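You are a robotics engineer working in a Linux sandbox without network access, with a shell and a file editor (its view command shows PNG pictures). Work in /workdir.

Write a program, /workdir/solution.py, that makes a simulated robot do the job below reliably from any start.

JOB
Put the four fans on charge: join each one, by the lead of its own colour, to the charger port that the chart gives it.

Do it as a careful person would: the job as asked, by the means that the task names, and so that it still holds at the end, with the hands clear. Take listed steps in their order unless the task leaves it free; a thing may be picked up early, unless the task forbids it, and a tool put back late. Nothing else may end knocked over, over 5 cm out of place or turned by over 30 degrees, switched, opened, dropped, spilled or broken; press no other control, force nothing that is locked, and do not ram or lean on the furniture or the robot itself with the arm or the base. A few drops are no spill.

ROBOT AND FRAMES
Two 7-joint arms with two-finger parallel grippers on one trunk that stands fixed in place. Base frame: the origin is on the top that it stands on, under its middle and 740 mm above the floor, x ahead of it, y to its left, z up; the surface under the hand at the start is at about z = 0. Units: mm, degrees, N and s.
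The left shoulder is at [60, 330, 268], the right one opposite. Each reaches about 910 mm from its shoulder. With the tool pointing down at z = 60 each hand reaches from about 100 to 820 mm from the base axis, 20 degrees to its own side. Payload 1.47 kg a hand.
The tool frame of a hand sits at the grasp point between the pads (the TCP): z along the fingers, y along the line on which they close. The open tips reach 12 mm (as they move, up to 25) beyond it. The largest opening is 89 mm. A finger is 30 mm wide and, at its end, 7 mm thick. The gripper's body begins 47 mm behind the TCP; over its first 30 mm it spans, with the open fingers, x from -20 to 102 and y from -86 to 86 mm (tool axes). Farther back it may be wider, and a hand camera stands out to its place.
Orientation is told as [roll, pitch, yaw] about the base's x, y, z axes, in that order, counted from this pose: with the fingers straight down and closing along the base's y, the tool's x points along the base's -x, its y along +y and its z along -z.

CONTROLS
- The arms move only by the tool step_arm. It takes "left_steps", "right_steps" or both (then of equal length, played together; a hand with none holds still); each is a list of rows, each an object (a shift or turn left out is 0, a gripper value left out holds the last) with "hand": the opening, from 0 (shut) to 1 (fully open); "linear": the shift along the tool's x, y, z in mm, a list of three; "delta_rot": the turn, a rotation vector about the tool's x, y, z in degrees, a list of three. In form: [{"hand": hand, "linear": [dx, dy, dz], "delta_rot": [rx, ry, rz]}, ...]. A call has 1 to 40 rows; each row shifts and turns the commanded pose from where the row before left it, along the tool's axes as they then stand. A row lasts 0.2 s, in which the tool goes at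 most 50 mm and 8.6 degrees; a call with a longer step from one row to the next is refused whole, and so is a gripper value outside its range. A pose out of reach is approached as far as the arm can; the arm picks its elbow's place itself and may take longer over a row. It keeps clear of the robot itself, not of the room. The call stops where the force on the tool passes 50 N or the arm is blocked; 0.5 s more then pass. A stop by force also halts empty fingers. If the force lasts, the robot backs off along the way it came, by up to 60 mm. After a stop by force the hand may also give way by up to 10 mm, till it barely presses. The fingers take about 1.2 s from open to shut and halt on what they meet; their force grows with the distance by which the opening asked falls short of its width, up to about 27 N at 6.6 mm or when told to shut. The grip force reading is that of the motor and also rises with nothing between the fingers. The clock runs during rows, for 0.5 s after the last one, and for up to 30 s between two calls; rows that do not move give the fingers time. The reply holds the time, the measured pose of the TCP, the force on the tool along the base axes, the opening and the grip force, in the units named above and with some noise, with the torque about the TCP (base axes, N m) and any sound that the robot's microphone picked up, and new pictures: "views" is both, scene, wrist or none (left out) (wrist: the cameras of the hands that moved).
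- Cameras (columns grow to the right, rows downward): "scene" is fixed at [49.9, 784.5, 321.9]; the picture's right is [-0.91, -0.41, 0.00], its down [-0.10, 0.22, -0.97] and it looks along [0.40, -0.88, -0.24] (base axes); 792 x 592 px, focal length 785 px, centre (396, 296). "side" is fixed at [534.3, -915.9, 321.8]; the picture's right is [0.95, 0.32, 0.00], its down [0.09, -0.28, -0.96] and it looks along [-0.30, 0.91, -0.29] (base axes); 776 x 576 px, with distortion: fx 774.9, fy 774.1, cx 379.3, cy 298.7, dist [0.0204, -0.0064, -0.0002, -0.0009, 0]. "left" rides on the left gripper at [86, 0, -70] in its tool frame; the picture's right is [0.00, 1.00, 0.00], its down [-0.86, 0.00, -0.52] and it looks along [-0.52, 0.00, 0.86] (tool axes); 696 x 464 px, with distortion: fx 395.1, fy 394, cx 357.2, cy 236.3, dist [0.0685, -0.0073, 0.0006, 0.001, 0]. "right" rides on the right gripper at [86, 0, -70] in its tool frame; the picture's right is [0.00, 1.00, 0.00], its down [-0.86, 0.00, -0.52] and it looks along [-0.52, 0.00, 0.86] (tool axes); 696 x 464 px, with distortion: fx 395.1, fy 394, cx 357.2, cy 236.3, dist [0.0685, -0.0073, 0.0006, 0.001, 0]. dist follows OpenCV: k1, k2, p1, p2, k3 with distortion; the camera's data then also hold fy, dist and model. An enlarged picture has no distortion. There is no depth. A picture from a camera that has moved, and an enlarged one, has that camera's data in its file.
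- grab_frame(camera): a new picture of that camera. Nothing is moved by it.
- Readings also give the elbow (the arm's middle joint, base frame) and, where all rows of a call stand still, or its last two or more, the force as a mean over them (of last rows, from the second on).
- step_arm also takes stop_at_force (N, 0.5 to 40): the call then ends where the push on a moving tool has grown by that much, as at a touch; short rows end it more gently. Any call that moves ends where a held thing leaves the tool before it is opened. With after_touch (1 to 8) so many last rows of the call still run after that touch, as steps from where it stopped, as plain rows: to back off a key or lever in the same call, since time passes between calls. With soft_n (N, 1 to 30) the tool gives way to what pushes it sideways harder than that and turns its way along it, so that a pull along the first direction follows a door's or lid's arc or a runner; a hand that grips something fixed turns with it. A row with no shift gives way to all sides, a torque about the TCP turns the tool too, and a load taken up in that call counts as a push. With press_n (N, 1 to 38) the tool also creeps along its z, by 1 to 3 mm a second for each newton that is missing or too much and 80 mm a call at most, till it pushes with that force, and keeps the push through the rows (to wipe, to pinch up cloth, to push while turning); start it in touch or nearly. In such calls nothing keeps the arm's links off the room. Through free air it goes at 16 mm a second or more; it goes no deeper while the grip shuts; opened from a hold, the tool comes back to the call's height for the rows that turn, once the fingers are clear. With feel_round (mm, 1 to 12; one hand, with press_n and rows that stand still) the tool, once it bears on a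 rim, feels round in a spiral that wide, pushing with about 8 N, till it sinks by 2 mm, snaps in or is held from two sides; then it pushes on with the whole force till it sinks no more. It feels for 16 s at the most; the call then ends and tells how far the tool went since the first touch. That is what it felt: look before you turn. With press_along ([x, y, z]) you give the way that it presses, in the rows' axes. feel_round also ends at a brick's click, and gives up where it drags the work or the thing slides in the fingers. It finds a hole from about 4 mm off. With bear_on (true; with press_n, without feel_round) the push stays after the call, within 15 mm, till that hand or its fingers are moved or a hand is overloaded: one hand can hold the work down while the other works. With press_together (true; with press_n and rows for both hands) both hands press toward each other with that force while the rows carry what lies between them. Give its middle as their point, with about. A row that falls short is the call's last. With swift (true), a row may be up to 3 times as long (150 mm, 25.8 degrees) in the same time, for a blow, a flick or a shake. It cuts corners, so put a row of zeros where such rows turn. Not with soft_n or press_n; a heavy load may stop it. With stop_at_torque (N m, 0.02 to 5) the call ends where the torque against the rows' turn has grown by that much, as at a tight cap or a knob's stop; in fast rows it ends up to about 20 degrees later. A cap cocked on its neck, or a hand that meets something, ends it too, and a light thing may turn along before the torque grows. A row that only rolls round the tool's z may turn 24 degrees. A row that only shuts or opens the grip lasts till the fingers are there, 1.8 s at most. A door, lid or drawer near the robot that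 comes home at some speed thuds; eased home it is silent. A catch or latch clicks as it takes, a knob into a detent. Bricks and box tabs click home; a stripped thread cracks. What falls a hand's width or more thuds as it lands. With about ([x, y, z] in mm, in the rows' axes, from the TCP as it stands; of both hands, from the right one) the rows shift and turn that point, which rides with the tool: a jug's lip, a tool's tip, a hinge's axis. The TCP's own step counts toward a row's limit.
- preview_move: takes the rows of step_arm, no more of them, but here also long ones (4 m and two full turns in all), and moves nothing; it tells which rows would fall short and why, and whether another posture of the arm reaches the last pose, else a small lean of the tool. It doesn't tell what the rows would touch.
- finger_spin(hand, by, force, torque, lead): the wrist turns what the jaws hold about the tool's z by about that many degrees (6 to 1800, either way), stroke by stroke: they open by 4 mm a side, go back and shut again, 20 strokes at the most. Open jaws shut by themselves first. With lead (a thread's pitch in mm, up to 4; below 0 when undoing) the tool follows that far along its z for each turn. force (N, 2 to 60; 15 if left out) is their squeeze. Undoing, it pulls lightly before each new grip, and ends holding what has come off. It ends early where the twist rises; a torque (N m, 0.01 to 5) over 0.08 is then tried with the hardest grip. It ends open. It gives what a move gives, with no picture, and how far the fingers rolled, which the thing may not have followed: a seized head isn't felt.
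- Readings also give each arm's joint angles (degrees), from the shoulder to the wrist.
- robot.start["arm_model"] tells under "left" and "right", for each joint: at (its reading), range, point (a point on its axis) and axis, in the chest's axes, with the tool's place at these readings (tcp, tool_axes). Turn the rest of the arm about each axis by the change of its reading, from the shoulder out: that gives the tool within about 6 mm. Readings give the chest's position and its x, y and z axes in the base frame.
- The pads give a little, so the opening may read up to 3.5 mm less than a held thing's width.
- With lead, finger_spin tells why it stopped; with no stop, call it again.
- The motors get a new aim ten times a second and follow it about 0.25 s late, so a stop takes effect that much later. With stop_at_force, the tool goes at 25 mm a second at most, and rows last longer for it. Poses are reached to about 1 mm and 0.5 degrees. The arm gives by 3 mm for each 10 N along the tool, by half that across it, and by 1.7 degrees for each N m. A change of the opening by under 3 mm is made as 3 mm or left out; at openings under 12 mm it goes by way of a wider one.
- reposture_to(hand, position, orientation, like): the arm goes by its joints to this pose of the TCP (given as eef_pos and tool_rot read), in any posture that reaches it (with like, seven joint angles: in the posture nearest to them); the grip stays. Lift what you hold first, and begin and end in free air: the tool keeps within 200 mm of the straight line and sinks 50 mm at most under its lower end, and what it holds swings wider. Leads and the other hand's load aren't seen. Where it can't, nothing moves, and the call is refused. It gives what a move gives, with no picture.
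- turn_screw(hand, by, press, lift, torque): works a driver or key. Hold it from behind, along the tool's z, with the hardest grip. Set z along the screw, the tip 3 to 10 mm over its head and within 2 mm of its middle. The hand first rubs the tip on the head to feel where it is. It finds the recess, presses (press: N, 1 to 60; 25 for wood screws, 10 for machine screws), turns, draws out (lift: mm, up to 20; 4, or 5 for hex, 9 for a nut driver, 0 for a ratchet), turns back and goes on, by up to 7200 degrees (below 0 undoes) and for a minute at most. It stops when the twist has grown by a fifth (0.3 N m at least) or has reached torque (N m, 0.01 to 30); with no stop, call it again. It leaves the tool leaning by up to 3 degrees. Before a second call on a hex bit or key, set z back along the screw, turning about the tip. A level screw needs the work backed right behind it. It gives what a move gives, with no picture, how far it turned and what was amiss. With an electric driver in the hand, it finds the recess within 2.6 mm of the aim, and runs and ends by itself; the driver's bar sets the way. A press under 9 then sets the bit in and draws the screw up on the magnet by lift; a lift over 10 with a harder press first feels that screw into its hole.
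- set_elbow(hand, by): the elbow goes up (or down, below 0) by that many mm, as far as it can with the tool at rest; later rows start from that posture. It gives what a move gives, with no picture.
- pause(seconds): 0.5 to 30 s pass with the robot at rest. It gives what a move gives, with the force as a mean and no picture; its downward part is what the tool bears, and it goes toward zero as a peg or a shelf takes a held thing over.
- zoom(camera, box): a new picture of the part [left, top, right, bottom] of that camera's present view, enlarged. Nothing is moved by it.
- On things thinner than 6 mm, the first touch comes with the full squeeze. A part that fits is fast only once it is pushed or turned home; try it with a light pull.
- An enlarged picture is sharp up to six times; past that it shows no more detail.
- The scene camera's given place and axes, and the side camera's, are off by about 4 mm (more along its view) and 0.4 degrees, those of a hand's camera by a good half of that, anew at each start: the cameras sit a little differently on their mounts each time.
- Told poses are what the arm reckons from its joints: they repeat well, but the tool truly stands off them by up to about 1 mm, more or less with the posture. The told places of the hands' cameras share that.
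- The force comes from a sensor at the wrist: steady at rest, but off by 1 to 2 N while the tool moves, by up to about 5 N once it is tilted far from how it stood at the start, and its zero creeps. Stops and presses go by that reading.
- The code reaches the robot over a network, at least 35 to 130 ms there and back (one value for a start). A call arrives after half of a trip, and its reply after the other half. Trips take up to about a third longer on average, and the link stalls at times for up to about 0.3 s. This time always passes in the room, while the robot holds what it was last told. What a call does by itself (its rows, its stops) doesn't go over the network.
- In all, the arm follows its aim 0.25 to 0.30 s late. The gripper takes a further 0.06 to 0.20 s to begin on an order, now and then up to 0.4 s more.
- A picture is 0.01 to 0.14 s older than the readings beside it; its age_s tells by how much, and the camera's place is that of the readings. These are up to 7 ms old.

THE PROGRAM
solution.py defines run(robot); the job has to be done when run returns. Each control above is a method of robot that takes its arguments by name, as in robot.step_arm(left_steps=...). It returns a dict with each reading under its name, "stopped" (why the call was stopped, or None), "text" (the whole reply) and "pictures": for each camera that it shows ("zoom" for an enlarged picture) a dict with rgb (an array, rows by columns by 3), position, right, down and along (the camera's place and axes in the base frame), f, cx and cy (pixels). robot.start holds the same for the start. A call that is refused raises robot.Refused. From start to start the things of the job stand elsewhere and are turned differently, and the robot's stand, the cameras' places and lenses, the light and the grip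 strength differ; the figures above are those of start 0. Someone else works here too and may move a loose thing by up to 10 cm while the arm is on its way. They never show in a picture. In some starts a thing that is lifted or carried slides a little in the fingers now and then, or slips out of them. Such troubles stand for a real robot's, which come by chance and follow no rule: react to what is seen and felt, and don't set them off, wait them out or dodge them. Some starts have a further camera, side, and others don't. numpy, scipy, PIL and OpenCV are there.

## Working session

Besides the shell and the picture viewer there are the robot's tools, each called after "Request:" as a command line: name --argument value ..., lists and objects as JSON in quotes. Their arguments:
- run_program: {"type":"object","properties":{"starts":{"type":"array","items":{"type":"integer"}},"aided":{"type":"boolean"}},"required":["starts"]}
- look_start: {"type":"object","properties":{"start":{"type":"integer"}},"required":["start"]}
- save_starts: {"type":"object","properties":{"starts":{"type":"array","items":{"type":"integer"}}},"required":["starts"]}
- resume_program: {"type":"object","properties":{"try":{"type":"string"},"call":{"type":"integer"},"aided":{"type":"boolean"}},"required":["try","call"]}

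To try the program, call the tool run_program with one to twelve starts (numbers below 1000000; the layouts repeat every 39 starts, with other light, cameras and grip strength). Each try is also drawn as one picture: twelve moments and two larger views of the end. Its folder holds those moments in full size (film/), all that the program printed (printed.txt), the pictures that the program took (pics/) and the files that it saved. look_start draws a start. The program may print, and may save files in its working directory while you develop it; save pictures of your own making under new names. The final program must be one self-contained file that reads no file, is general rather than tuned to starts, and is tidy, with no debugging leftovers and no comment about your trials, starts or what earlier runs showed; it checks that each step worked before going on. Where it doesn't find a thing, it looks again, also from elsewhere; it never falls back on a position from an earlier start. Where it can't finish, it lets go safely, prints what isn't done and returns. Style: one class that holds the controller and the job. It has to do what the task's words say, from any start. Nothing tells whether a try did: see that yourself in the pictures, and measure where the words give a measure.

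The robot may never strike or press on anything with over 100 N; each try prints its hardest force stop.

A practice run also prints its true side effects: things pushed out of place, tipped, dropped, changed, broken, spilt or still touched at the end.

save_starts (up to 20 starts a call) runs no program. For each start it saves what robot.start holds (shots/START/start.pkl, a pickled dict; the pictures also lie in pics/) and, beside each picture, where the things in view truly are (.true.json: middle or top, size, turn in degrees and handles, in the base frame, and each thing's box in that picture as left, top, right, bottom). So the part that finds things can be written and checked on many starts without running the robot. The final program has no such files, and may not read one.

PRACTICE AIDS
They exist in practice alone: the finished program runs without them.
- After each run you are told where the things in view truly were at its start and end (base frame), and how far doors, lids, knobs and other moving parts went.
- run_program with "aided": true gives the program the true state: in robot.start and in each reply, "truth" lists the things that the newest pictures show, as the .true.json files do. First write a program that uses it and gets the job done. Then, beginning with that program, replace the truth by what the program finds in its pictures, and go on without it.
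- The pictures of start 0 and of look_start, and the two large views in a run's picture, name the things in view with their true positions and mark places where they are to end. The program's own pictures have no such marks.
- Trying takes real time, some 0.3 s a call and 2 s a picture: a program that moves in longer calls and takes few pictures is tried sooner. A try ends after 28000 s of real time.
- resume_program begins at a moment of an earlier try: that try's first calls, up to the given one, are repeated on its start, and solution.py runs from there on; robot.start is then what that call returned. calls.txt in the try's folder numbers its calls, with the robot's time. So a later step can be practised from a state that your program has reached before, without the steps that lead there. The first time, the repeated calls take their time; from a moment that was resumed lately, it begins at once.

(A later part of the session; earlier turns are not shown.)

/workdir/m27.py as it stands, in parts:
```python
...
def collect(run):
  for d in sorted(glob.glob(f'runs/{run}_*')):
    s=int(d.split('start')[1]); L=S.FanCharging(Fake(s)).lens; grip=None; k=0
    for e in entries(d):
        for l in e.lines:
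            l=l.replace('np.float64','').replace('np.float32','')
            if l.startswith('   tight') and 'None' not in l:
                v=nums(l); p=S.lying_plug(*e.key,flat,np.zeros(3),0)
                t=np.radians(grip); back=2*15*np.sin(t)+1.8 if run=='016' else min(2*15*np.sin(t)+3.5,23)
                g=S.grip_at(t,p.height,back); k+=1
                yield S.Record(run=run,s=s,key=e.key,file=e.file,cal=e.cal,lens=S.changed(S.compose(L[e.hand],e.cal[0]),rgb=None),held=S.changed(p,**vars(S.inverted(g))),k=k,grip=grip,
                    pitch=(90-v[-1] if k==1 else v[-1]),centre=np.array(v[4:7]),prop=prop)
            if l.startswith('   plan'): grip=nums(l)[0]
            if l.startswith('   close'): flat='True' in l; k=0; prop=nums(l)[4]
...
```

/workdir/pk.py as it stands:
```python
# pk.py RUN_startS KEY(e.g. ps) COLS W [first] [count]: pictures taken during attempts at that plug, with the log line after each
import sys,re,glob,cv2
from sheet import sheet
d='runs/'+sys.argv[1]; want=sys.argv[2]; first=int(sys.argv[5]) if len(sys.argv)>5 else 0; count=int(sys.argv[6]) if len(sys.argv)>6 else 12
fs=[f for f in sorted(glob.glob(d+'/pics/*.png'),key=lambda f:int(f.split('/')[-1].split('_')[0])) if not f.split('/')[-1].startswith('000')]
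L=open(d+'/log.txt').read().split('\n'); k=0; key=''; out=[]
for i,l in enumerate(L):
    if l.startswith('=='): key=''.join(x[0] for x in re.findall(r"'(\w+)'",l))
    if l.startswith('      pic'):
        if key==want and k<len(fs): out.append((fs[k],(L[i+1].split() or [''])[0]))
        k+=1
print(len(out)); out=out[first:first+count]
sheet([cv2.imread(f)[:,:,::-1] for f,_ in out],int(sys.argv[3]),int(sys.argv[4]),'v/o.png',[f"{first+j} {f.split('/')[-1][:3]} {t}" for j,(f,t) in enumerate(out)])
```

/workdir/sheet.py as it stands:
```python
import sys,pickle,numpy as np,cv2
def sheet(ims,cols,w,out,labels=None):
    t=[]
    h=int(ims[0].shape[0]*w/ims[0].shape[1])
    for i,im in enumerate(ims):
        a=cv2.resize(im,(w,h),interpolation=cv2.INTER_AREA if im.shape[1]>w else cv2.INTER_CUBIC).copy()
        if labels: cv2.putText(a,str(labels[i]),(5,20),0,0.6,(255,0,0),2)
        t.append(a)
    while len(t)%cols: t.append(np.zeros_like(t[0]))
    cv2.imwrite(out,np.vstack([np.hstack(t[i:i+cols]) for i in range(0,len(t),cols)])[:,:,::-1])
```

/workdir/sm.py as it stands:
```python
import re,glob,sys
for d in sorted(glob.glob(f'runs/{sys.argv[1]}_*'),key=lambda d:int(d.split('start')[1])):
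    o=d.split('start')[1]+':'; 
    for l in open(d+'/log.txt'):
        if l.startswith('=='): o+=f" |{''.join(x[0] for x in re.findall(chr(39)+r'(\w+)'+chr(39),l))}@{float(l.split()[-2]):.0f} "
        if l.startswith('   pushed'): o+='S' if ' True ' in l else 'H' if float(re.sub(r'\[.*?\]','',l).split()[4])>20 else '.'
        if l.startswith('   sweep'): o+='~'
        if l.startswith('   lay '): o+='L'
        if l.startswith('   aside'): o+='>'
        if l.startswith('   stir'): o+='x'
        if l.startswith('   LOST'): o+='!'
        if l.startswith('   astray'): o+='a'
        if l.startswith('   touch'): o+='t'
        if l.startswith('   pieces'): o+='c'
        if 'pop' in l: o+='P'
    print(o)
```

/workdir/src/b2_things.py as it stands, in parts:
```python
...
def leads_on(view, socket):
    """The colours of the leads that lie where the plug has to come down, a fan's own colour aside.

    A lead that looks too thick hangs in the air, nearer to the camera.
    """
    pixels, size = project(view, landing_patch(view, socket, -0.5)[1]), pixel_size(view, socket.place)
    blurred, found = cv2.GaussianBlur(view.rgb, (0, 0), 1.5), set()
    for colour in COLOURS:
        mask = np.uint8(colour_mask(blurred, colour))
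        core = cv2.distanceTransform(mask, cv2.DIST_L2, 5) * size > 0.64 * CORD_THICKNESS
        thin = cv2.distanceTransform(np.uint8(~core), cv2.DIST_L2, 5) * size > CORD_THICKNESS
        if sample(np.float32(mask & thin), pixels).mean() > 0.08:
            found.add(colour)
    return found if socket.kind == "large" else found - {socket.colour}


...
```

Request:
run_program --starts '[185,224,179,218,200,201,213,217,195,197]' --aided true

```text
start 185: the program ran to its end; ended at 1283 s after 924 calls; force stops 0; side effects: none; picture: runs/033_start185/film.png
truly, at the start (base frame, mm): pink charging lead middle [269.0, 223.0, 5.0]; large pink plug middle [147.0, 270.0, 5.0], turned -99.0 degrees; small pink plug middle [141.0, 222.0, 5.0], turned -99.0 degrees; teal charging lead middle [338.0, 265.0, 2.0]; large teal plug middle [216.0, 214.0, 5.0], turned -57.0 degrees; small teal plug middle [243.0, 174.0, 5.0], turned -57.0 degrees; yellow charging lead middle [312.0, -283.0, 2.0]; large yellow plug middle [190.0, -220.0, 5.0], turned -89.0 degrees; small yellow plug middle [192.0, -268.0, 5.0], turned -89.0 degrees; blue charging lead middle [345.0, -403.0, 2.0]; large blue plug middle [239.0, -324.0, 5.0], turned -116.0 degrees; small blue plug middle [219.0, -367.0, 5.0], turned -116.0 degrees; pink hand fan middle [442.0, 109.0, 31.0], turned -90.0 degrees; teal hand fan middle [442.0, 3.0, 31.0], turned -90.0 degrees; blue hand fan middle [442.0, -209.0, 31.0], turned -90.0 degrees; yellow hand fan middle [442.0, -103.0, 31.0], turned -90.0 degrees
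truly, at the end (base frame, mm): pink charging lead middle [362.0, 19.0, 47.0]; large pink plug middle [273.0, 7.0, 46.0], turned 90.0 degrees; small pink plug middle [431.0, 110.0, 58.0], turned -89.0 degrees; teal charging lead middle [393.0, 65.0, 72.0]; large teal plug middle [272.0, 39.0, 45.0], turned 90.0 degrees; small teal plug middle [431.0, 4.0, 58.0], turned -90.0 degrees; yellow charging lead middle [365.0, -115.0, 46.0]; large yellow plug middle [272.0, -138.0, 46.0], turned -90.0 degrees; small yellow plug middle [430.0, -103.0, 58.0], turned -89.0 degrees; blue charging lead middle [330.0, -88.0, 48.0]; large blue plug middle [272.0, -68.0, 45.0], turned 90.0 degrees; small blue plug middle [430.0, -209.0, 58.0], turned 90.0 degrees
All four fans are on charge.
[('yl', ['no hand can take it where it lies'])]

start 224: the program ran to its end; ended at 1165 s after 829 calls; force stops 0; side effects: none; picture: runs/033_start224/film.png
truly, at the start (base frame, mm): pink charging lead middle [269.0, 223.0, 5.0]; large pink plug middle [147.0, 270.0, 5.0], turned -99.0 degrees; small pink plug middle [141.0, 222.0, 5.0], turned -99.0 degrees; teal charging lead middle [338.0, 265.0, 2.0]; large teal plug middle [216.0, 214.0, 5.0], turned -57.0 degrees; small teal plug middle [243.0, 174.0, 5.0], turned -57.0 degrees; yellow charging lead middle [312.0, -283.0, 2.0]; large yellow plug middle [190.0, -220.0, 5.0], turned -89.0 degrees; small yellow plug middle [192.0, -268.0, 5.0], turned -89.0 degrees; blue charging lead middle [345.0, -403.0, 2.0]; large blue plug middle [239.0, -324.0, 5.0], turned -116.0 degrees; small blue plug middle [219.0, -367.0, 5.0], turned -116.0 degrees; pink hand fan middle [442.0, 109.0, 31.0], turned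 -90.0 degrees; teal hand fan middle [442.0, 3.0, 31.0], turned -90.0 degrees; yellow hand fan middle [442.0, -103.0, 31.0], turned -90.0 degrees; port chart middle [671.0, -50.0, 133.0], turned -90.0 degrees
truly, at the end (base frame, mm): pink charging lead middle [365.0, 28.0, 51.0]; large pink plug middle [272.0, 4.0, 45.0], turned 90.0 degrees; small pink plug middle [432.0, 110.0, 58.0], turned -88.0 degrees; teal charging lead middle [384.0, 67.0, 71.0]; large teal plug middle [272.0, 39.0, 45.0], turned 90.0 degrees; small teal plug middle [432.0, 4.0, 58.0], turned -90.0 degrees; yellow charging lead middle [371.0, -138.0, 51.0]; large yellow plug middle [272.0, -141.0, 46.0], turned 90.0 degrees; small yellow plug middle [431.0, -104.0, 58.0], turned -89.0 degrees; blue charging lead middle [366.0, -149.0, 56.0]; large blue plug middle [272.0, -68.0, 45.0], turned -90.0 degrees; small blue plug middle [430.0, -209.0, 58.0], turned 89.0 degrees
All four fans are on charge.
[('ps', ['it slipped out of the fingers']), ('ts', ['it slipped out of the fingers'])]

start 179: the program ran to its end; ended at 1206 s after 888 calls; force stops 0; side effects: none; picture: runs/033_start179/film.png
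truly, at the start (base frame, mm): pink charging lead middle [267.0, 438.0, 2.0]; large pink plug middle [134.0, 445.0, 5.0], turned -83.0 degrees; small pink plug middle [141.0, 398.0, 5.0], turned -83.0 degrees; teal charging lead middle [511.0, 402.0, 8.0]; large teal plug middle [398.0, 459.0, 5.0], turned -111.0 degrees; small teal plug middle [382.0, 414.0, 5.0], turned -111.0 degrees; yellow charging lead middle [244.0, -114.0, 2.0]; large yellow plug middle [108.0, -114.0, 5.0], turned -53.0 degrees; small yellow plug middle [139.0, -151.0, 5.0], turned -53.0 degrees; blue charging lead middle [407.0, -127.0, 2.0]; large blue plug middle [277.0, -86.0, 5.0], turned -81.0 degrees; small blue plug middle [285.0, -133.0, 5.0], turned -81.0 degrees; blue hand fan middle [442.0, -9.0, 31.0], turned -90.0 degrees; yellow hand fan middle [442.0, 97.0, 31.0], turned -90.0 degrees; port chart middle [666.0, 152.0, 133.0], turned -91.0 degrees; teal hand fan middle [442.0, 203.0, 31.0], turned -90.0 degrees
truly, at the end (base frame, mm): pink charging lead middle [385.0, 192.0, 59.0]; large pink plug middle [273.0, 204.0, 45.0], turned 90.0 degrees; small pink plug middle [431.0, 308.0, 59.0], turned 91.0 degrees; teal charging lead middle [389.0, 251.0, 68.0]; large teal plug middle [272.0, 240.0, 45.0], turned 90.0 degrees; small teal plug middle [430.0, 203.0, 58.0], turned 91.0 degrees; yellow charging lead middle [375.0, 65.0, 70.0]; large yellow plug middle [272.0, 60.0, 45.0], turned 90.0 degrees; small yellow plug middle [431.0, 97.0, 58.0], turned -89.0 degrees; blue charging lead middle [378.0, 46.0, 62.0]; large blue plug middle [272.0, 132.0, 45.0], turned -90.0 degrees; small blue plug middle [432.0, -10.0, 58.0], turned -90.0 degrees; pink hand fan middle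 [441.0, 308.0, 31.0], turned -90.0 degrees
All four fans are on charge.
[('tl', ['no hand can take it where it lies']), ('ts', ['no hand can take it where it lies'])]

start 218: the program ran to its end; ended at 1205 s after 897 calls; force stops 0; side effects: none; picture: runs/033_start218/film.png
truly, at the start (base frame, mm): pink charging lead middle [267.0, 438.0, 2.0]; large pink plug middle [134.0, 445.0, 5.0], turned -83.0 degrees; small pink plug middle [141.0, 398.0, 5.0], turned -83.0 degrees; teal charging lead middle [511.0, 402.0, 8.0]; large teal plug middle [398.0, 459.0, 5.0], turned -111.0 degrees; small teal plug middle [382.0, 414.0, 5.0], turned -111.0 degrees; yellow charging lead middle [244.0, -114.0, 2.0]; large yellow plug middle [108.0, -114.0, 5.0], turned -53.0 degrees; small yellow plug middle [139.0, -151.0, 5.0], turned -53.0 degrees; blue charging lead middle [407.0, -127.0, 2.0]; large blue plug middle [277.0, -86.0, 5.0], turned -81.0 degrees; small blue plug middle [285.0, -133.0, 5.0], turned -81.0 degrees; blue hand fan middle [442.0, -9.0, 31.0], turned -90.0 degrees; yellow hand fan middle [442.0, 97.0, 31.0], turned -90.0 degrees; port chart middle [666.0, 152.0, 133.0], turned -91.0 degrees; pink hand fan middle [442.0, 309.0, 31.0], turned -90.0 degrees
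truly, at the end (base frame, mm): pink charging lead middle [341.0, 232.0, 53.0]; large pink plug middle [272.0, 204.0, 45.0], turned 91.0 degrees; small pink plug middle [431.0, 308.0, 58.0], turned 90.0 degrees; teal charging lead middle [388.0, 250.0, 69.0]; large teal plug middle [271.0, 239.0, 45.0], turned 90.0 degrees; small teal plug middle [430.0, 203.0, 58.0], turned 91.0 degrees; yellow charging lead middle [399.0, 29.0, 65.0]; large yellow plug middle [272.0, 59.0, 45.0], turned 90.0 degrees; small yellow plug middle [431.0, 96.0, 58.0], turned -90.0 degrees; blue charging lead middle [375.0, 47.0, 64.0]; large blue plug middle [272.0, 132.0, 45.0], turned -90.0 degrees; small blue plug middle [431.0, -10.0, 58.0], turned -90.0 degrees; pink hand fan middle [440.0, 309.0, 31.0], turned -90.0 degrees
All four fans are on charge.
[('tl', ['no hand can take it where it lies']), ('ts', ['no hand can take it where it lies'])]

start 200: the program ran to its end; ended at 1634 s after 1185 calls; force stops 0; side effects: none; picture: runs/033_start200/film.png
truly, at the start (base frame, mm): pink charging lead middle [424.0, 292.0, 3.0]; large pink plug middle [295.0, 322.0, 5.0], turned -94.0 degrees; small pink plug middle [294.0, 275.0, 5.0], turned -87.0 degrees; teal charging lead middle [364.0, 227.0, 2.0]; large teal plug middle [236.0, 188.0, 5.0], turned -63.0 degrees; small teal plug middle [261.0, 147.0, 5.0], turned -63.0 degrees; yellow charging lead middle [330.0, -389.0, 3.0]; large yellow plug middle [220.0, -322.0, 5.0], turned -107.0 degrees; small yellow plug middle [198.0, -365.0, 5.0], turned -105.0 degrees; blue charging lead middle [331.0, -438.0, 3.0]; large blue plug middle [196.0, -450.0, 5.0], turned -80.0 degrees; small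 blue plug middle [217.0, -494.0, 5.0], turned -76.0 degrees; pink hand fan middle [392.0, 59.0, 31.0], turned -90.0 degrees; teal hand fan middle [392.0, -47.0, 31.0], turned -90.0 degrees; yellow hand fan middle [392.0, -153.0, 31.0], turned -90.0 degrees; port chart middle [612.0, -125.0, 133.0], turned -91.0 degrees
truly, at the end (base frame, mm): pink charging lead middle [307.0, -15.0, 54.0]; large pink plug middle [222.0, -46.0, 45.0], turned 90.0 degrees; small pink plug middle [381.0, 60.0, 59.0], turned -89.0 degrees; teal charging lead middle [346.0, 10.0, 71.0]; large teal plug middle [223.0, -10.0, 45.0], turned 90.0 degrees; small teal plug middle [380.0, -47.0, 58.0], turned -90.0 degrees; yellow charging lead middle [288.0, -158.0, 47.0]; large yellow plug middle [221.0, -189.0, 45.0], turned 90.0 degrees; small yellow plug middle [380.0, -153.0, 58.0], turned 90.0 degrees; blue charging lead middle [299.0, -189.0, 43.0]; large blue plug middle [222.0, -118.0, 45.0], turned -90.0 degrees; small blue plug middle [375.0, -241.0, 71.0], turned 66.0 degrees; blue hand fan middle [379.0, -250.0, 44.0], turned -114.0 degrees
All four fans are on charge.
[('ts', ['a lead kept lying on its socket']), ('yl', ['no hand can take it where it lies'])]

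start 201: the program ran to its end; ended at 1176 s after 848 calls; force stops 0; side effects: none; picture: runs/033_start201/film.png
truly, at the start (base frame, mm): pink charging lead middle [301.0, 536.0, 2.0]; large pink plug middle [178.0, 486.0, 5.0], turned -57.0 degrees; small pink plug middle [205.0, 446.0, 5.0], turned -57.0 degrees; teal charging lead middle [384.0, 307.0, 2.0]; large teal plug middle [255.0, 340.0, 5.0], turned -94.0 degrees; small teal plug middle [253.0, 292.0, 5.0], turned -94.0 degrees; yellow charging lead middle [304.0, -313.0, 3.0]; large yellow plug middle [192.0, -241.0, 5.0], turned -108.0 degrees; small yellow plug middle [176.0, -287.0, 5.0], turned -110.0 degrees; blue charging lead middle [304.0, -320.0, 3.0]; large blue plug middle [178.0, -346.0, 5.0], turned -78.0 degrees; small blue plug middle [190.0, -389.0, 5.0], turned -73.0 degrees; blue hand fan middle [442.0, -109.0, 31.0], turned -90.0 degrees; pink hand fan middle [442.0, 209.0, 31.0], turned -90.0 degrees; yellow hand fan middle [442.0, -3.0, 31.0], turned -90.0 degrees; teal hand fan middle [442.0, 103.0, 31.0], turned -90.0 degrees
truly, at the end (base frame, mm): pink charging lead middle [374.0, 99.0, 65.0]; large pink plug middle [272.0, 105.0, 45.0], turned 90.0 degrees; small pink plug middle [430.0, 209.0, 58.0], turned 89.0 degrees; teal charging lead middle [397.0, 157.0, 66.0]; large teal plug middle [272.0, 140.0, 45.0], turned -90.0 degrees; small teal plug middle [430.0, 103.0, 58.0], turned 90.0 degrees; yellow charging lead middle [369.0, -50.0, 47.0]; large yellow plug middle [272.0, -40.0, 45.0], turned 89.0 degrees; small yellow plug middle [431.0, -4.0, 58.0], turned -89.0 degrees; blue charging lead middle [348.0, 6.0, 57.0]; large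 blue plug middle [272.0, 32.0, 45.0], turned 89.0 degrees; small blue plug middle [431.0, -109.0, 58.0], turned 90.0 degrees
All four fans are on charge.
[('bs', ["something lay in the fingers' way"])]

start 213: the program ran to its end; ended at 1161 s after 853 calls; force stops 0; side effects: none; picture: runs/033_start213/film.png
truly, at the start (base frame, mm): pink charging lead middle [411.0, 407.0, 2.0]; large pink plug middle [305.0, 487.0, 5.0], turned -116.0 degrees; small pink plug middle [285.0, 443.0, 5.0], turned -116.0 degrees; teal charging lead middle [399.0, 311.0, 2.0]; large teal plug middle [272.0, 341.0, 5.0], turned -96.0 degrees; small teal plug middle [269.0, 293.0, 5.0], turned -96.0 degrees; yellow charging lead middle [472.0, -225.0, 3.0]; large yellow plug middle [337.0, -215.0, 5.0], turned -74.0 degrees; small yellow plug middle [351.0, -261.0, 5.0], turned -74.0 degrees; blue charging lead middle [394.0, -288.0, 2.0]; large blue plug middle [274.0, -344.0, 5.0], turned -54.0 degrees; small blue plug middle [302.0, -383.0, 5.0], turned -54.0 degrees; pink hand fan middle [442.0, 209.0, 31.0], turned -90.0 degrees; blue hand fan middle [442.0, -109.0, 31.0], turned -90.0 degrees; yellow hand fan middle [442.0, -3.0, 31.0], turned -90.0 degrees; teal hand fan middle [442.0, 103.0, 31.0], turned -90.0 degrees
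truly, at the end (base frame, mm): pink charging lead middle [377.0, 102.0, 63.0]; large pink plug middle [272.0, 104.0, 45.0], turned 91.0 degrees; small pink plug middle [431.0, 209.0, 58.0], turned 91.0 degrees; teal charging lead middle [398.0, 157.0, 67.0]; large teal plug middle [272.0, 140.0, 45.0], turned -90.0 degrees; small teal plug middle [430.0, 103.0, 58.0], turned 90.0 degrees; yellow charging lead middle [394.0, -23.0, 54.0]; large yellow plug middle [272.0, -40.0, 45.0], turned -90.0 degrees; small yellow plug middle [431.0, -3.0, 58.0], turned 90.0 degrees; blue charging lead middle [295.0, -32.0, 62.0]; large blue plug middle [271.0, 32.0, 45.0], turned 90.0 degrees; small blue plug middle [430.0, -109.0, 58.0], turned 90.0 degrees
All four fans are on charge.
[]

start 217: the program ran to its end; ended at 1226 s after 890 calls; force stops 0; side effects: none; picture: runs/033_start217/film.png
truly, at the start (base frame, mm): pink charging lead middle [284.0, 249.0, 3.0]; large pink plug middle [156.0, 285.0, 5.0], turned -95.0 degrees; small pink plug middle [153.0, 237.0, 5.0], turned -94.0 degrees; teal charging lead middle [276.0, 202.0, 3.0]; large teal plug middle [146.0, 164.0, 5.0], turned -66.0 degrees; small teal plug middle [173.0, 123.0, 5.0], turned -67.0 degrees; yellow charging lead middle [351.0, -323.0, 3.0]; large yellow plug middle [251.0, -235.0, 5.0], turned -123.0 degrees; small yellow plug middle [229.0, -276.0, 5.0], turned -115.0 degrees; blue charging lead middle [318.0, -376.0, 3.0]; large blue plug middle [186.0, -395.0, 5.0], turned -72.0 degrees; small blue plug middle [204.0, -439.0, 5.0], turned -72.0 degrees; blue hand fan middle [442.0, -209.0, 31.0], turned -90.0 degrees; pink hand fan middle [442.0,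 109.0, 31.0], turned -90.0 degrees; yellow hand fan middle [442.0, -103.0, 31.0], turned -90.0 degrees; teal hand fan middle [442.0, 3.0, 31.0], turned -90.0 degrees
truly, at the end (base frame, mm): pink charging lead middle [351.0, 36.0, 62.0]; large pink plug middle [272.0, 5.0, 46.0], turned -90.0 degrees; small pink plug middle [430.0, 109.0, 58.0], turned 90.0 degrees; teal charging lead middle [353.0, 54.0, 53.0]; large teal plug middle [272.0, 40.0, 45.0], turned 90.0 degrees; small teal plug middle [432.0, 4.0, 58.0], turned -89.0 degrees; yellow charging lead middle [349.0, -171.0, 50.0]; large yellow plug middle [272.0, -141.0, 46.0], turned 90.0 degrees; small yellow plug middle [430.0, -103.0, 58.0], turned -91.0 degrees; blue charging lead middle [315.0, -149.0, 59.0]; large blue plug middle [272.0, -68.0, 45.0], turned 89.0 degrees; small blue plug middle [430.0, -209.0, 58.0], turned 90.0 degrees
All four fans are on charge.
[('yl', ['no hand can take it where it lies'])]

start 195: the program ran to its end; ended at 1619 s after 1153 calls; force stops 0; side effects: none; picture: runs/033_start195/film.png
truly, at the start (base frame, mm): pink charging lead middle [272.0, 248.0, 2.0]; large pink plug middle [161.0, 266.0, 5.0], turned -117.0 degrees; small pink plug middle [140.0, 223.0, 5.0], turned -117.0 degrees; teal charging lead middle [300.0, 158.0, 2.0]; large teal plug middle [219.0, 134.0, 5.0], turned -124.0 degrees; small teal plug middle [193.0, 94.0, 5.0], turned -124.0 degrees; yellow charging lead middle [344.0, -215.0, 18.0]; large yellow plug middle [217.0, -244.0, 5.0], turned -64.0 degrees; small yellow plug middle [239.0, -287.0, 5.0], turned -64.0 degrees; blue charging lead middle [473.0, -387.0, 2.0]; large blue plug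 middle [342.0, -408.0, 5.0], turned -71.0 degrees; small blue plug middle [359.0, -453.0, 5.0], turned -71.0 degrees; blue hand fan middle [442.0, -209.0, 31.0], turned -90.0 degrees; yellow hand fan middle [442.0, -103.0, 31.0], turned -90.0 degrees; pink hand fan middle [442.0, 109.0, 31.0], turned -90.0 degrees; teal hand fan middle [442.0, 3.0, 31.0], turned -90.0 degrees
truly, at the end (base frame, mm): pink charging lead middle [341.0, 116.0, 51.0]; large pink plug middle [273.0, 5.0, 45.0], turned -91.0 degrees; small pink plug middle [432.0, 110.0, 59.0], turned -91.0 degrees; teal charging lead middle [350.0, 50.0, 42.0]; large teal plug middle [272.0, 40.0, 45.0], turned 90.0 degrees; small teal plug middle [432.0, 4.0, 58.0], turned -89.0 degrees; yellow charging lead middle [354.0, -67.0, 55.0]; large yellow plug middle [273.0, -140.0, 45.0], turned -91.0 degrees; small yellow plug middle [430.0, -103.0, 58.0], turned -88.0 degrees; blue charging lead middle [365.0, -149.0, 55.0]; large blue plug middle [272.0, -68.0, 45.0], turned -90.0 degrees; small blue plug middle [430.0, -209.0, 58.0], turned 88.0 degrees
All four fans are on charge.
[('ts', ['a lead kept lying on its socket']), ('ys', ['a lead kept lying on its socket'])]

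start 197: the program ran to its end; ended at 1125 s after 807 calls; force stops 0; side effects: none; picture: runs/033_start197/film.png
truly, at the start (base frame, mm): pink charging lead middle [281.0, 445.0, 2.0]; large pink plug middle [152.0, 417.0, 5.0], turned -67.0 degrees; small pink plug middle [171.0, 373.0, 5.0], turned -67.0 degrees; teal charging lead middle [267.0, 325.0, 2.0]; large teal plug middle [146.0, 269.0, 5.0], turned -55.0 degrees; small teal plug middle [175.0, 231.0, 5.0], turned -55.0 degrees; yellow charging lead middle [239.0, -70.0, 14.0]; large yellow plug middle [123.0, -127.0, 5.0], turned -54.0 degrees; small yellow plug middle [152.0, -165.0, 5.0], turned -54.0 degrees; blue charging lead middle [492.0, -275.0, 2.0]; large blue plug middle [364.0, -237.0, 5.0], turned -96.0 degrees; small blue plug middle [361.0, -285.0, 5.0], turned -96.0 degrees; blue hand fan middle [442.0, -109.0, 31.0], turned -90.0 degrees; yellow hand fan middle [442.0, -3.0, 31.0], turned -90.0 degrees; pink hand fan middle [442.0, 209.0, 31.0], turned -90.0 degrees; teal hand fan middle [442.0, 103.0, 31.0], turned -90.0 degrees
truly, at the end (base frame, mm): pink charging lead middle [386.0, 99.0, 63.0]; large pink plug middle [272.0, 104.0, 45.0], turned 90.0 degrees; small pink plug middle [431.0, 209.0, 58.0], turned 91.0 degrees; teal charging lead middle [351.0, 140.0, 56.0]; large teal plug middle [272.0, 140.0, 45.0], turned 91.0 degrees; small teal plug middle [431.0, 104.0, 58.0], turned -90.0 degrees; yellow charging lead middle [308.0, 38.0, 72.0]; large yellow plug middle [272.0, -41.0, 45.0], turned -90.0 degrees; small yellow plug middle [430.0, -3.0, 58.0], turned 90.0 degrees; blue charging lead middle [360.0, -35.0, 50.0]; large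 blue plug middle [272.0, 32.0, 45.0], turned 89.0 degrees; small blue plug middle [431.0, -109.0, 58.0], turned -90.0 degrees
All four fans are on charge.
[('ps', ['it did not lie where it had been seen'])]
```

```bash
cd /workdir; python sm.py 033; for s in 185 224 179 218 200 201 213 217 195 197; do echo "--- $s"; grep "crossing\|^ways\|^order\|pressed\|inspect.*True" runs/033_start$s/log.txt | cut -c1-130 | sed 's/  */ /g'; done
```

```text
179: |ps@88 tS |pl@193 tS |ts@312 tL |ts@376 tS |tl@502 tL |tl@587 tS |bs@672 tS |bl@771 tS |ys@868 tS |yl@978 tS
185: |ys@58 tS |yl@157 tL |yl@211 tS |bs@304 tS |bl@415 t~~S |ps@573 tS |pl@678 t~~~~~~S |ts@926 tS |tl@1058 tS
195: |ts@54 t>>>>L |ts@310 tS |tl@432 t>..S |ys@588 t>>>>L |ys@824 t..S |yl@948 tS |bs@1039 tS |bl@1144 tS |ps@1225 t..~~S |pl@1406 tS
197: |ps@38 ctL |ps@169 tS |pl@275 tS |ys@370 tS |yl@494 tS |ts@581 tS |tl@706 tS |bs@796 tS |bl@892 tS
200: |bs@68 t>....S |bl@261 t.S |ps@382 tS |pl@478 t.S |ts@578 t>.....~~x>x>x>x>xL |ts@933 t..S |tl@1113 t.S |ys@1218 tS |yl@1334 tctL |yl@1423 tS
201: |ps@44 tS |pl@152 tS |ys@239 tS |yl@342 tS |ts@442 tS |tl@588 tS |bs@691 tttL |bs@800 tS |bl@914 tS
213: |ps@45 tS |pl@149 tS |ts@231 tS |tl@368 tS |ys@458 t>>>....S |yl@725 tS |bs@814 tS |bl@936 tS
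217: |ys@63 tS |yl@171 tL |yl@234 t....S |ts@374 t..S |tl@548 tS |bs@642 tS |bl@758 t.S |ps@864 tS |pl@992 tS
218: |ps@81 tS |pl@191 tS |ts@282 tL |ts@351 tS |tl@479 tL |tl@537 tS |bs@618 t..S |bl@752 tS |ys@868 tS |yl@980 tS
224: |ys@58 tS |yl@167 t..S |bs@274 tS |bl@387 tS |ps@483 t! |ps@530 tS |pl@634 tS |ts@733 t! |ts@779 tS |tl@912 tS
--- 185
 crossing [252.6 182.55 3.5 ] [('pink', 'teal')]
 crossing [203.6 204.55 3.5 ] []
 crossing [225.6 221.55 3.5 ] []
 crossing [345.6 242.55 3.5 ] [('pink', 'teal')]
 crossing [288.6 261.55 3.5 ] [('pink', 'teal')]
ways {'pink': 2, 'teal': 2, 'yellow': 2, 'blue': 2} {'teal'}
order ['yellow', 'blue', 'pink', 'teal']
 pressed False False 0.1 [ 0.3 -1.1 0.1]
 pressed True True 0.4 [0.1 0.2 2.2]
 pressed False False 0.0 [ 0.4 -0.1 -0.8]
 pressed True True 0.5 [ 0.2 -0.5 2. ]
 pressed False False 0.2 [-0.3 -0.3 0.2]
 pressed True True 0.5 [-0.7 0.1 1.8]
--- 224
 crossing [251.61 181.71 3.5 ] [('pink', 'teal')]
 crossing [204.61 202.71 3.5 ] []
 crossing [345.61 242.71 3.5 ] [('pink', 'teal')]
 crossing [288.61 261.71 3.5 ] [('pink', 'teal')]
ways {'pink': 2, 'teal': 2, 'yellow': 2, 'blue': 2} {'teal'}
order ['yellow', 'blue', 'pink', 'teal']
 pressed False False -0.1 [-0.3 -1. -0.2]
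 pressed True True 0.4 [-0.4 -0.2 2.5]
 pressed False False 0.1 [ 0.2 -0.6 -0.3]
 pressed True True 0.3 [ 0.3 -0.5 2.4]
 pressed False False 0.1 [ 0.2 0.5 -0.1]
 pressed True True 0.5 [0. 0.2 2.1]
--- 179
 crossing [ 279.26 -141.43 3.5 ] []
 crossing [ 336.26 -130.43 3.5 ] [('blue', 'yellow')]
 crossing [283.26 -93.43 3.5 ] []
ways {'pink': 0, 'teal': 2, 'yellow': 2, 'blue': 2} {'yellow'}
order ['pink', 'teal', 'blue', 'yellow']
 pressed False False 0.3 [ 1. -0.2 0.2]
 pressed True True 0.3 [0.4 0.1 3. ]
 pressed False False 0.1 [ 0.1 -0.2 0.5]
 pressed True True 0.3 [0.7 0.2 3.1]
 pressed False False 0.1 [-0.8 0. -0.3]
 pressed True True 0.5 [-1.1 -0.4 3.1]
--- 218
 crossing [ 276.86 -141.07 3.5 ] []
 crossing [ 334.86 -131.07 3.5 ] [('blue', 'yellow')]
 crossing [280.86 -93.07 3.5 ] []
 crossing [324.86 -87.07 3.5 ] []
ways {'pink': 0, 'teal': 2, 'yellow': 2, 'blue': 2} {'yellow'}
order ['pink', 'teal', 'blue', 'yellow']
 pressed False False 0.1 [ 1.9 -0.3 -0.5]
 pressed True True 0.3 [0.2 0. 0.2]
 pressed False False 0.1 [ 0.1 -0.1 0.3]
 pressed True True 0.5 [ 0.2 -0.2 2.5]
 pressed False False 0.0 [-0.5 0.1 -0.6]
 pressed True True 0.7 [-0.7 -0.7 2.4]
--- 200
 crossing [231.06 183.92 3.5 ] []
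 crossing [241.06 193.92 3.5 ] []
 crossing [448.06 260.92 3.5 ] [('pink', 'teal')]
 crossing [400.06 270.92 3.5 ] []
 crossing [ 388.05 -449.89 3.5 ] []
 crossing [ 414.05 -443.89 3.5 ] []
 crossing [ 329.05 -414.89 3.5 ] [('blue', 'yellow')]
 crossing [ 387.05 -392.89 3.5 ] []
ways {'pink': 2, 'teal': 2, 'yellow': 2, 'blue': 2} {'yellow', 'teal'}
order ['blue', 'pink', 'teal', 'yellow']
 pressed False False 0.1 [ 0.1 -0.5 0. ]
 pressed True True 0.5 [-0.4 0.1 2.9]
 pressed False False 0.1 [-0.2 -0.3 0.8]
 pressed True True 0.6 [-0.6 -0.8 -0.7]
 pressed False False 0.1 [0.1 0. 0.3]
 pressed True True 0.2 [-0.7 -0.1 -0.4]
--- 201
 crossing [ 305.05 -344.99 3.5 ] [('blue', 'yellow')]
 crossing [ 257.05 -323.99 3.5 ] [('blue', 'yellow')]
 crossing [ 375.05 -317.99 3.5 ] [('yellow', 'blue')]
 crossing [ 310.05 -288.99 3.5 ] [('yellow', 'blue')]
ways {'pink': 1, 'teal': 2, 'yellow': 2, 'blue': 2} set()
order ['pink', 'yellow', 'teal', 'blue']
 pressed False False -0.2 [ 1. -0.4 -0.5]
 pressed True True 0.3 [-0.1 -0.1 1.9]
 pressed False False 0.3 [-0.5 0. 0.6]
 pressed True True 0.6 [-0.7 -0.4 2.7]
 pressed False False 0.1 [ 0.3 -0.2 0.4]
 pressed True True 0.4 [ 0.4 -0.6 3.7]
--- 213
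 crossing [457.19 346.79 3.5 ] []
 crossing [ 383.52 -257.96 3.5 ] []
 crossing [ 473.52 -252.96 3.5 ] [('yellow', 'blue')]
 crossing [ 407.52 -246.96 3.5 ] []
ways {'pink': 1, 'teal': 2, 'yellow': 2, 'blue': 2} {'blue'}
order ['pink', 'teal', 'yellow', 'blue']
 pressed False False 0.2 [ 1. -0.2 0.2]
 pressed True True 0.2 [0.6 0.2 2.5]
 pressed False False 0.1 [0.3 0.1 0.4]
 pressed True True 0.5 [-0.3 -0.3 3.6]
 pressed False False 0.1 [ 0.3 -0.3 0.8]
 pressed True True 0.4 [ 0.3 -0.2 3.9]
--- 217
 crossing [181.02 127.26 3.5 ] []
 crossing [155.02 168.26 3.5 ] []
 crossing [344.02 211.26 3.5 ] [('teal', 'pink')]
 crossing [361.02 219.26 3.5 ] [('teal', 'pink')]
 crossing [269.02 229.26 3.5 ] [('pink', 'teal')]
 crossing [338.02 265.26 3.5 ] []
 crossing [ 390.73 -381.33 3.5 ] [('blue', 'yellow')]
 crossing [ 336.73 -340.33 3.5 ] [('yellow', 'blue')]
 crossing [ 399.73 -329.33 3.5 ] []
ways {'pink': 2, 'teal': 2, 'yellow': 2, 'blue': 2} {'pink'}
order ['yellow', 'teal', 'blue', 'pink']
 pressed False False 0.1 [ 0.8 -1.2 0.4]
 pressed True True 0.5 [0.5 0.2 3. ]
 pressed False False 0.1 [-0.2 -0.3 -0.1]
 pressed True True 0.7 [-1. -0.8 2.8]
 pressed False False 0.1 [-0.1 0.1 0. ]
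 pressed True True 0.4 [-0.4 -0.1 2.8]
--- 195
 crossing [192.93 96.24 3.5 ] []
 crossing [221.93 136.24 3.5 ] []
 crossing [338.93 235.24 3.5 ] []
ways {'pink': 2, 'teal': 2, 'yellow': 2, 'blue': 2} set()
order ['teal', 'yellow', 'blue', 'pink']
 pressed False False 0.0 [ 0. -0.2 0. ]
 pressed True True 0.7 [0.1 0.5 0.1]
 pressed False False 0.0 [-0.4 0.1 -0.3]
 pressed True True 0.8 [-1.1 -0.4 1.8]
 pressed False False 0.2 [-0.2 -0.3 -0.4]
 pressed True True 0.2 [-0.2 -0.4 1.8]
--- 197
ways {'pink': 1, 'teal': 2, 'yellow': 2, 'blue': 2} set()
order ['pink', 'yellow', 'teal', 'blue']
 pressed False False 0.2 [ 0. -0.3 -0.1]
 pressed True True 0.5 [-0.6 0. 2.8]
 pressed False False 0.1 [-1.7 -0.3 -0.1]
 pressed True True 0.2 [-2.1 -0.4 2.9]
 pressed False False 0.2 [-0.5 -0.5 0.1]
 pressed True True 0.3 [-0.7 -0.2 2.2]
```

View /workdir/runs/033_start200/film.png

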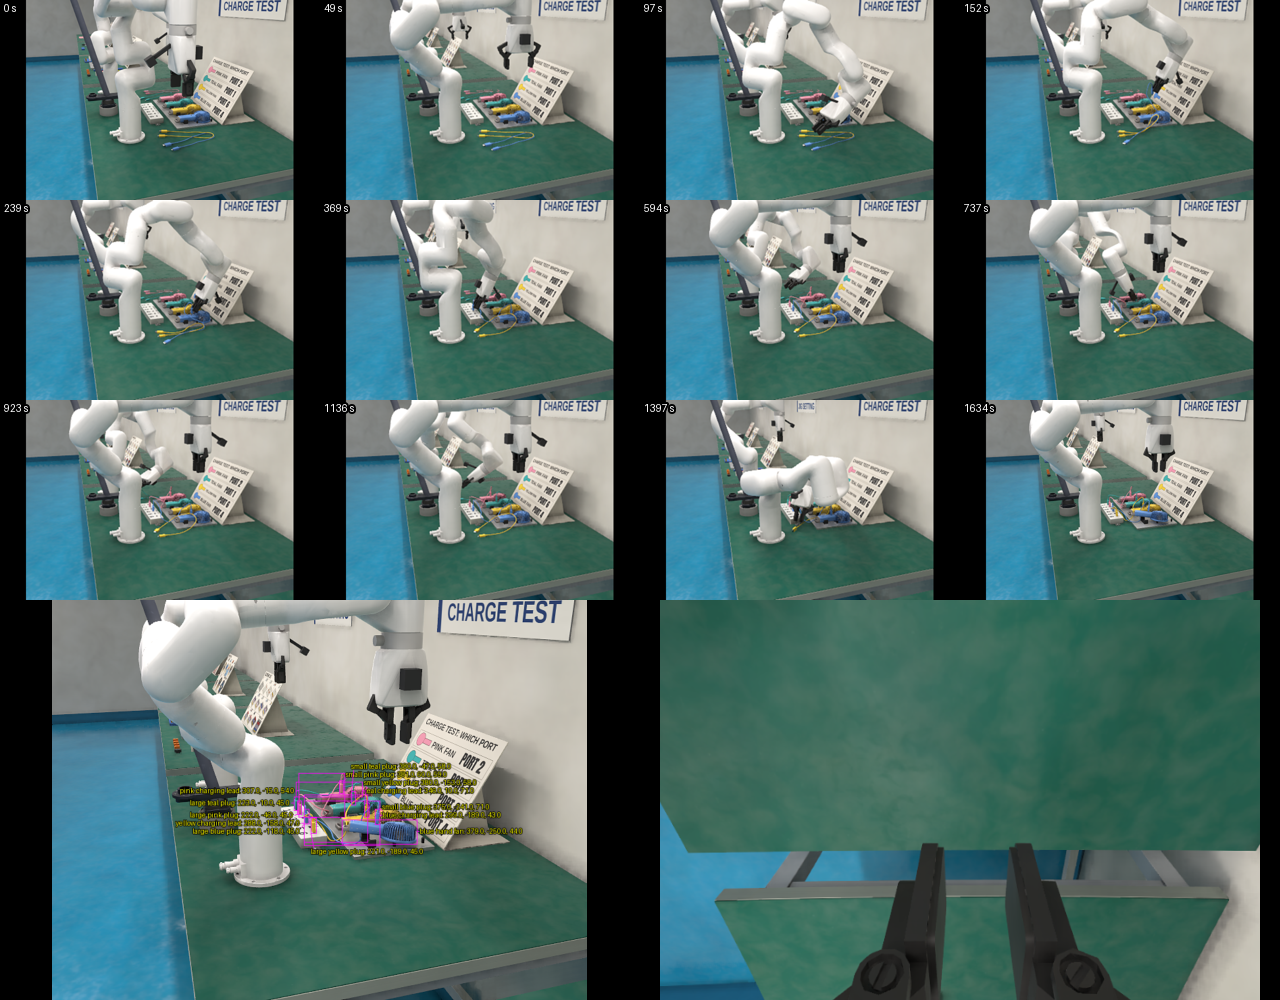

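```bash
cd /workdir; n=$(grep -n "^== ('yellow', 'large')" runs/033_start200/log.txt | head -1 | cut -d: -f1); tail -n +$n runs/033_start200/log.txt | grep -v "^      pic\|feed\|inspect\|   seen" | sed 's/np.float64//g;s/np.float32//g;s/array//g;s/  */ /g' | cut -c1-165; python pk.py 033_start200 yl 5 320 0 25
```

```text
== ('yellow', 'large') 953 1333.8 105.44
 at 954 right 1337.4 [ 238. -311. 300.] [ 52. -57. -37. 138. -11. 105. -123.] 0.0 [ 0.3 1.6 -0.3]
 at 957 right 1343.8 [ 298. -221. 300.] [ 58. -36. -35. 131. -1. 93. -124.] 1.0 [ 0. 1.7 -0.2]
 awkward no hand can take it where it lies
 plan right 60.0 0.72 [ 107. -79. -73. 157. -51. 109. -139.] False
 at 961 right 1350.5 [ 239. -252. 233.] [ 90. -66. -53. 143. -25. 104. -134.] 2.0 [-0.1 1.3 0.2]
 at 962 right 1351.8 [ 206. -269. 100.] [ 107. -79. -73. 157. -51. 109. -139.] 3.0 [-0.4 0.2 0.3]
 lying False 1.0 [ 170.34 -304.96 8.51]
 stereo [0.53 0.34] 0.86 (0, 9.0)
 close large False [ 170.36 -305.09 8.5 ] -133.84 0.0 1.0
 # 974 step_arm [] stopped in row 8 (right hand): the force on the tool changed by as much as was asked; the commanded pose now lies on the row's line, as far along 
 touch [-0.04 -0.28 -0.95] [-0.4 0.2 0.5]
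 shut [ 0.06 -0.28 -1.05] [-0.4 0.3 0.4] 8.8
 at 981 right 1376.1 [ 222. -282. 240.] [ 92. -69. -50. 143. -26. 113. -138.] 1.0 [-0.3 0.7 -0.2]
 at 982 right 1377.3 [ 243. -299. 304.] [ 74. -60. -42. 134. -18. 112. -135.] 1.0 [-0.2 1.2 -0.1]
 at 983 right 1378.1 [ 247. -302. 300.] [ 70. -57. -41. 135. -17. 110. -134.] 0.0 [-0.1 1.1 -0.1]
 at 986 right 1380.7 [ 329. -301. 300.] [ 59. -38. -46. 126. -9. 98. -132.] 1.0 [ 0. 1.8 -0.3]
 at 989 right 1383.2 [ 277. -202. 300.] [ 66. -34. -34. 129. -3. 98. -141.] 1.0 [ 0. 1.1 -0.2]
 pieces 1469 [ 170.36 -305.09 8.5 ] [(([ 186., -290., 14.]), 21, -134), (([ 196., -280., 13.]), 37, -133), (([ 206., -270., 11.]), 50, -137), (([ 217., -261., 11.]),
 plan right 60.0 0.52 [ 109. -81. -73. 155. -50. 111. -135.] False
 at 993 right 1389.1 [ 225. -252. 196.] [ 102. -73. -58. 147. -33. 109. -136.] 2.0 [-0.1 0.7 0.1]
 at 994 right 1390.3 [ 212. -265. 110.] [ 109. -81. -73. 155. -50. 111. -135.] 3.0 [-0.4 0.3 0.2]
 # 1000 step_arm [] stopped in row 17 (right hand): the force on the tool changed by as much as was asked; the commanded pose now lies on the row's line, as far alon
 touch [ 0.14 0.16 -10.31] [-0.2 0.4 0.6]
 shut [ 0.04 0.16 -10.41] [-0.4 0.3 0.3] 2.0
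 spots 0.0 [1.21]
 lay [ 266.84 -385.21 4.5 ] 160.0 [ 313.9 -402.34 51.7 ] True True
 laid [ 0.1 -1.96 0.2 ] [-0.4 2.3 -0.4]
 # 1005 step_arm [] stopped in row 10 (right hand): the force on the tool changed by as much as was asked; the commanded pose now lies on the row's line, as far alon
SETBACK ('yellow', 'large') no hand can take it where it lies
== ('yellow', 'large') 1009 1422.7 120.93
 at 1010 right 1424.2 [ 318. -396. 240.] [ 81. -61. -57. 132. -43. 116. -162.] 5.0 [-0.2 1.1 -0.3]
 at 1011 right 1425.3 [ 323. -385. 304.] [ 70. -49. -53. 122. -27. 112. -155.] 1.0 [-0.2 1.5 -0.1]
 at 1012 right 1426.2 [ 324. -382. 300.] [ 67. -45. -54. 122. -25. 110. -154.] 0.0 [-0.2 1.4 -0.1]
 at 1015 right 1431.5 [ 385. -291. 300.] [ 64. -23. -54. 117. -4. 96. -140.] 1.0 [ 0. 1.9 -0.5]
 plan right 27.0 0.88 [ 54. 22. -46. 137. -21. 80. 153.] [ 67. -30. -39. 149. -3. 78. 37.]
 at 1019 right 1438.7 [ 349. -346. 278.] [ 58. -16. -51. 118. -12. 104. -22.] 5.0 [-0.2 1.5 0. ]
 at 1020 right 1442.1 [ 309. -406. 159.] [ 56. 10. -49. 132. -21. 93. 111.] 2.0 [-0.5 0.2 0.2]
 at 1021 right 1443.7 [ 297. -426. 96.] [ 54. 22. -46. 137. -21. 80. 153.] 1.0 [-0.7 0.1 0. ]
 lying True 1.0 [ 274.77 -446.57 4.54]
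 stereo [-0.2 0.56] 1.06 (0, 5.0)
 close large True [ 274.78 -446.63 4.5 ] -134.68 -0.0 1.0
 # 1034 step_arm [] stopped in row 9 (right hand): the force on the tool changed by as much as was asked; the commanded pose now lies on the row's line, as far along
 touch [ 0.01 0.36 -1.01] [-0.3 0. 0.6]
 shut [-0.29 0.16 0.19] [-0.4 -0.2 0.4] 16.8
 tight [ 0.59 -0.02 -0.01] 0.59 (([-14.63, 0.36, -0.46]), 90)
 at 1040 right 1468.5 [ 277. -336. 185.] [ 60. -9. -45. 136. -16. 98. 109.] 2.0 [ 0. 0.9 -1.2]
 at 1041 right 1470.4 [ 253. -235. 203.] [ 63. -29. -39. 142. -6. 90. 59.] 4.0 [ 0.3 1.2 -1. ]
 at 1042 right 1471.6 [ 243. -192. 173.] [ 67. -30. -39. 149. -3. 78. 37.] 3.0 [0.1 1.6 0.1]
 slot (([ 222.19, -189.76, 30. ]), (0.1), (0.61), (0.7)) True
 slot (([ 222.15, -189.95, 30. ]), (-0.2), (0.75), (1.0)) False
 socket [ 222.21 -189.91 30.04] False
 tight [ 1.39 -0.11 -0.01] 0.67 (([-14.81, -0.27, -1.41]), 4)
 own set() False
 push [ 0. -0.98] [-0.72 -0.16 15.04]
 # 1074 step_arm ['heard: snap'] None
 pushed [ 0. -0.98] True -0.82 2.42 13.8 -8.46 [-0.62 0.14 0.64] -1.3
 depth -0.61 {'left': (0.06905785607892995), 'right': (-0.761373863749104)}
 at 1080 right 1515.6 [ 269. -117. 183.] [ 70. -15. -34. 137. 8. 77. 35.] 2.0 [0.1 1.4 0.2]
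 pressed False False 0.1 [-0.2 -0.3 0.8]
 pressed True True 0.6 [-0.6 -0.8 -0.7]
 at 1110 right 1555.9 [ 330. -132. 247.] [ 58. -10. -32. 123. 12. 88. 25.] 3.0 [0.4 1.8 0.3]
 at 1111 right 1557.1 [ 413. -150. 221.] [ 51. 11. -35. 106. 17. 94. 12.] 2.0 [ 0.1 1.6 -0.1]
 at 1112 right 1558.1 [ 434. -154. 192.] [ 50. 19. -35. 102. 18. 94. 9.] 2.0 [ 0.3 1.5 -0.1]
 pressed False False 0.1 [0.1 0. 0.3]
 pressed True True 0.2 [-0.7 -0.1 -0.4]
 at 1144 right 1601.9 [369. -98. 325.] [ 64. -5. -33. 105. 9. 96. -56.] 12.0 [ 0.6 1.8 -0.1]
 at 1145 right 1603.8 [313. -46. 357.] [ 79. -14. -32. 108. 3. 92. -113.] 3.0 [0.8 1.7 0. ]
 at 1146 right 1604.9 [300. -33. 348.] [ 83. -15. -32. 110. 1. 90. -128.] 4.0 [0.8 1.7 0.3]
 at 1165 right 1618.9 [ 300. -153. 348.] [ 73. -33. -30. 121. -7. 95. -132.] 1.0 [0.7 1.6 0.3]
 at 1184 right 1633.3 [ 300. -418. 350.] [ 32. -48. -32. 127. -19. 101. -104.] 1.0 [1.1 1.8 0.2]
 at 1185 right 1634.3 [ 300. -500. 350.] [ 21. -48. -35. 127. -25. 95. -96.] 0.0 [1. 1.8 0.1]
35
```

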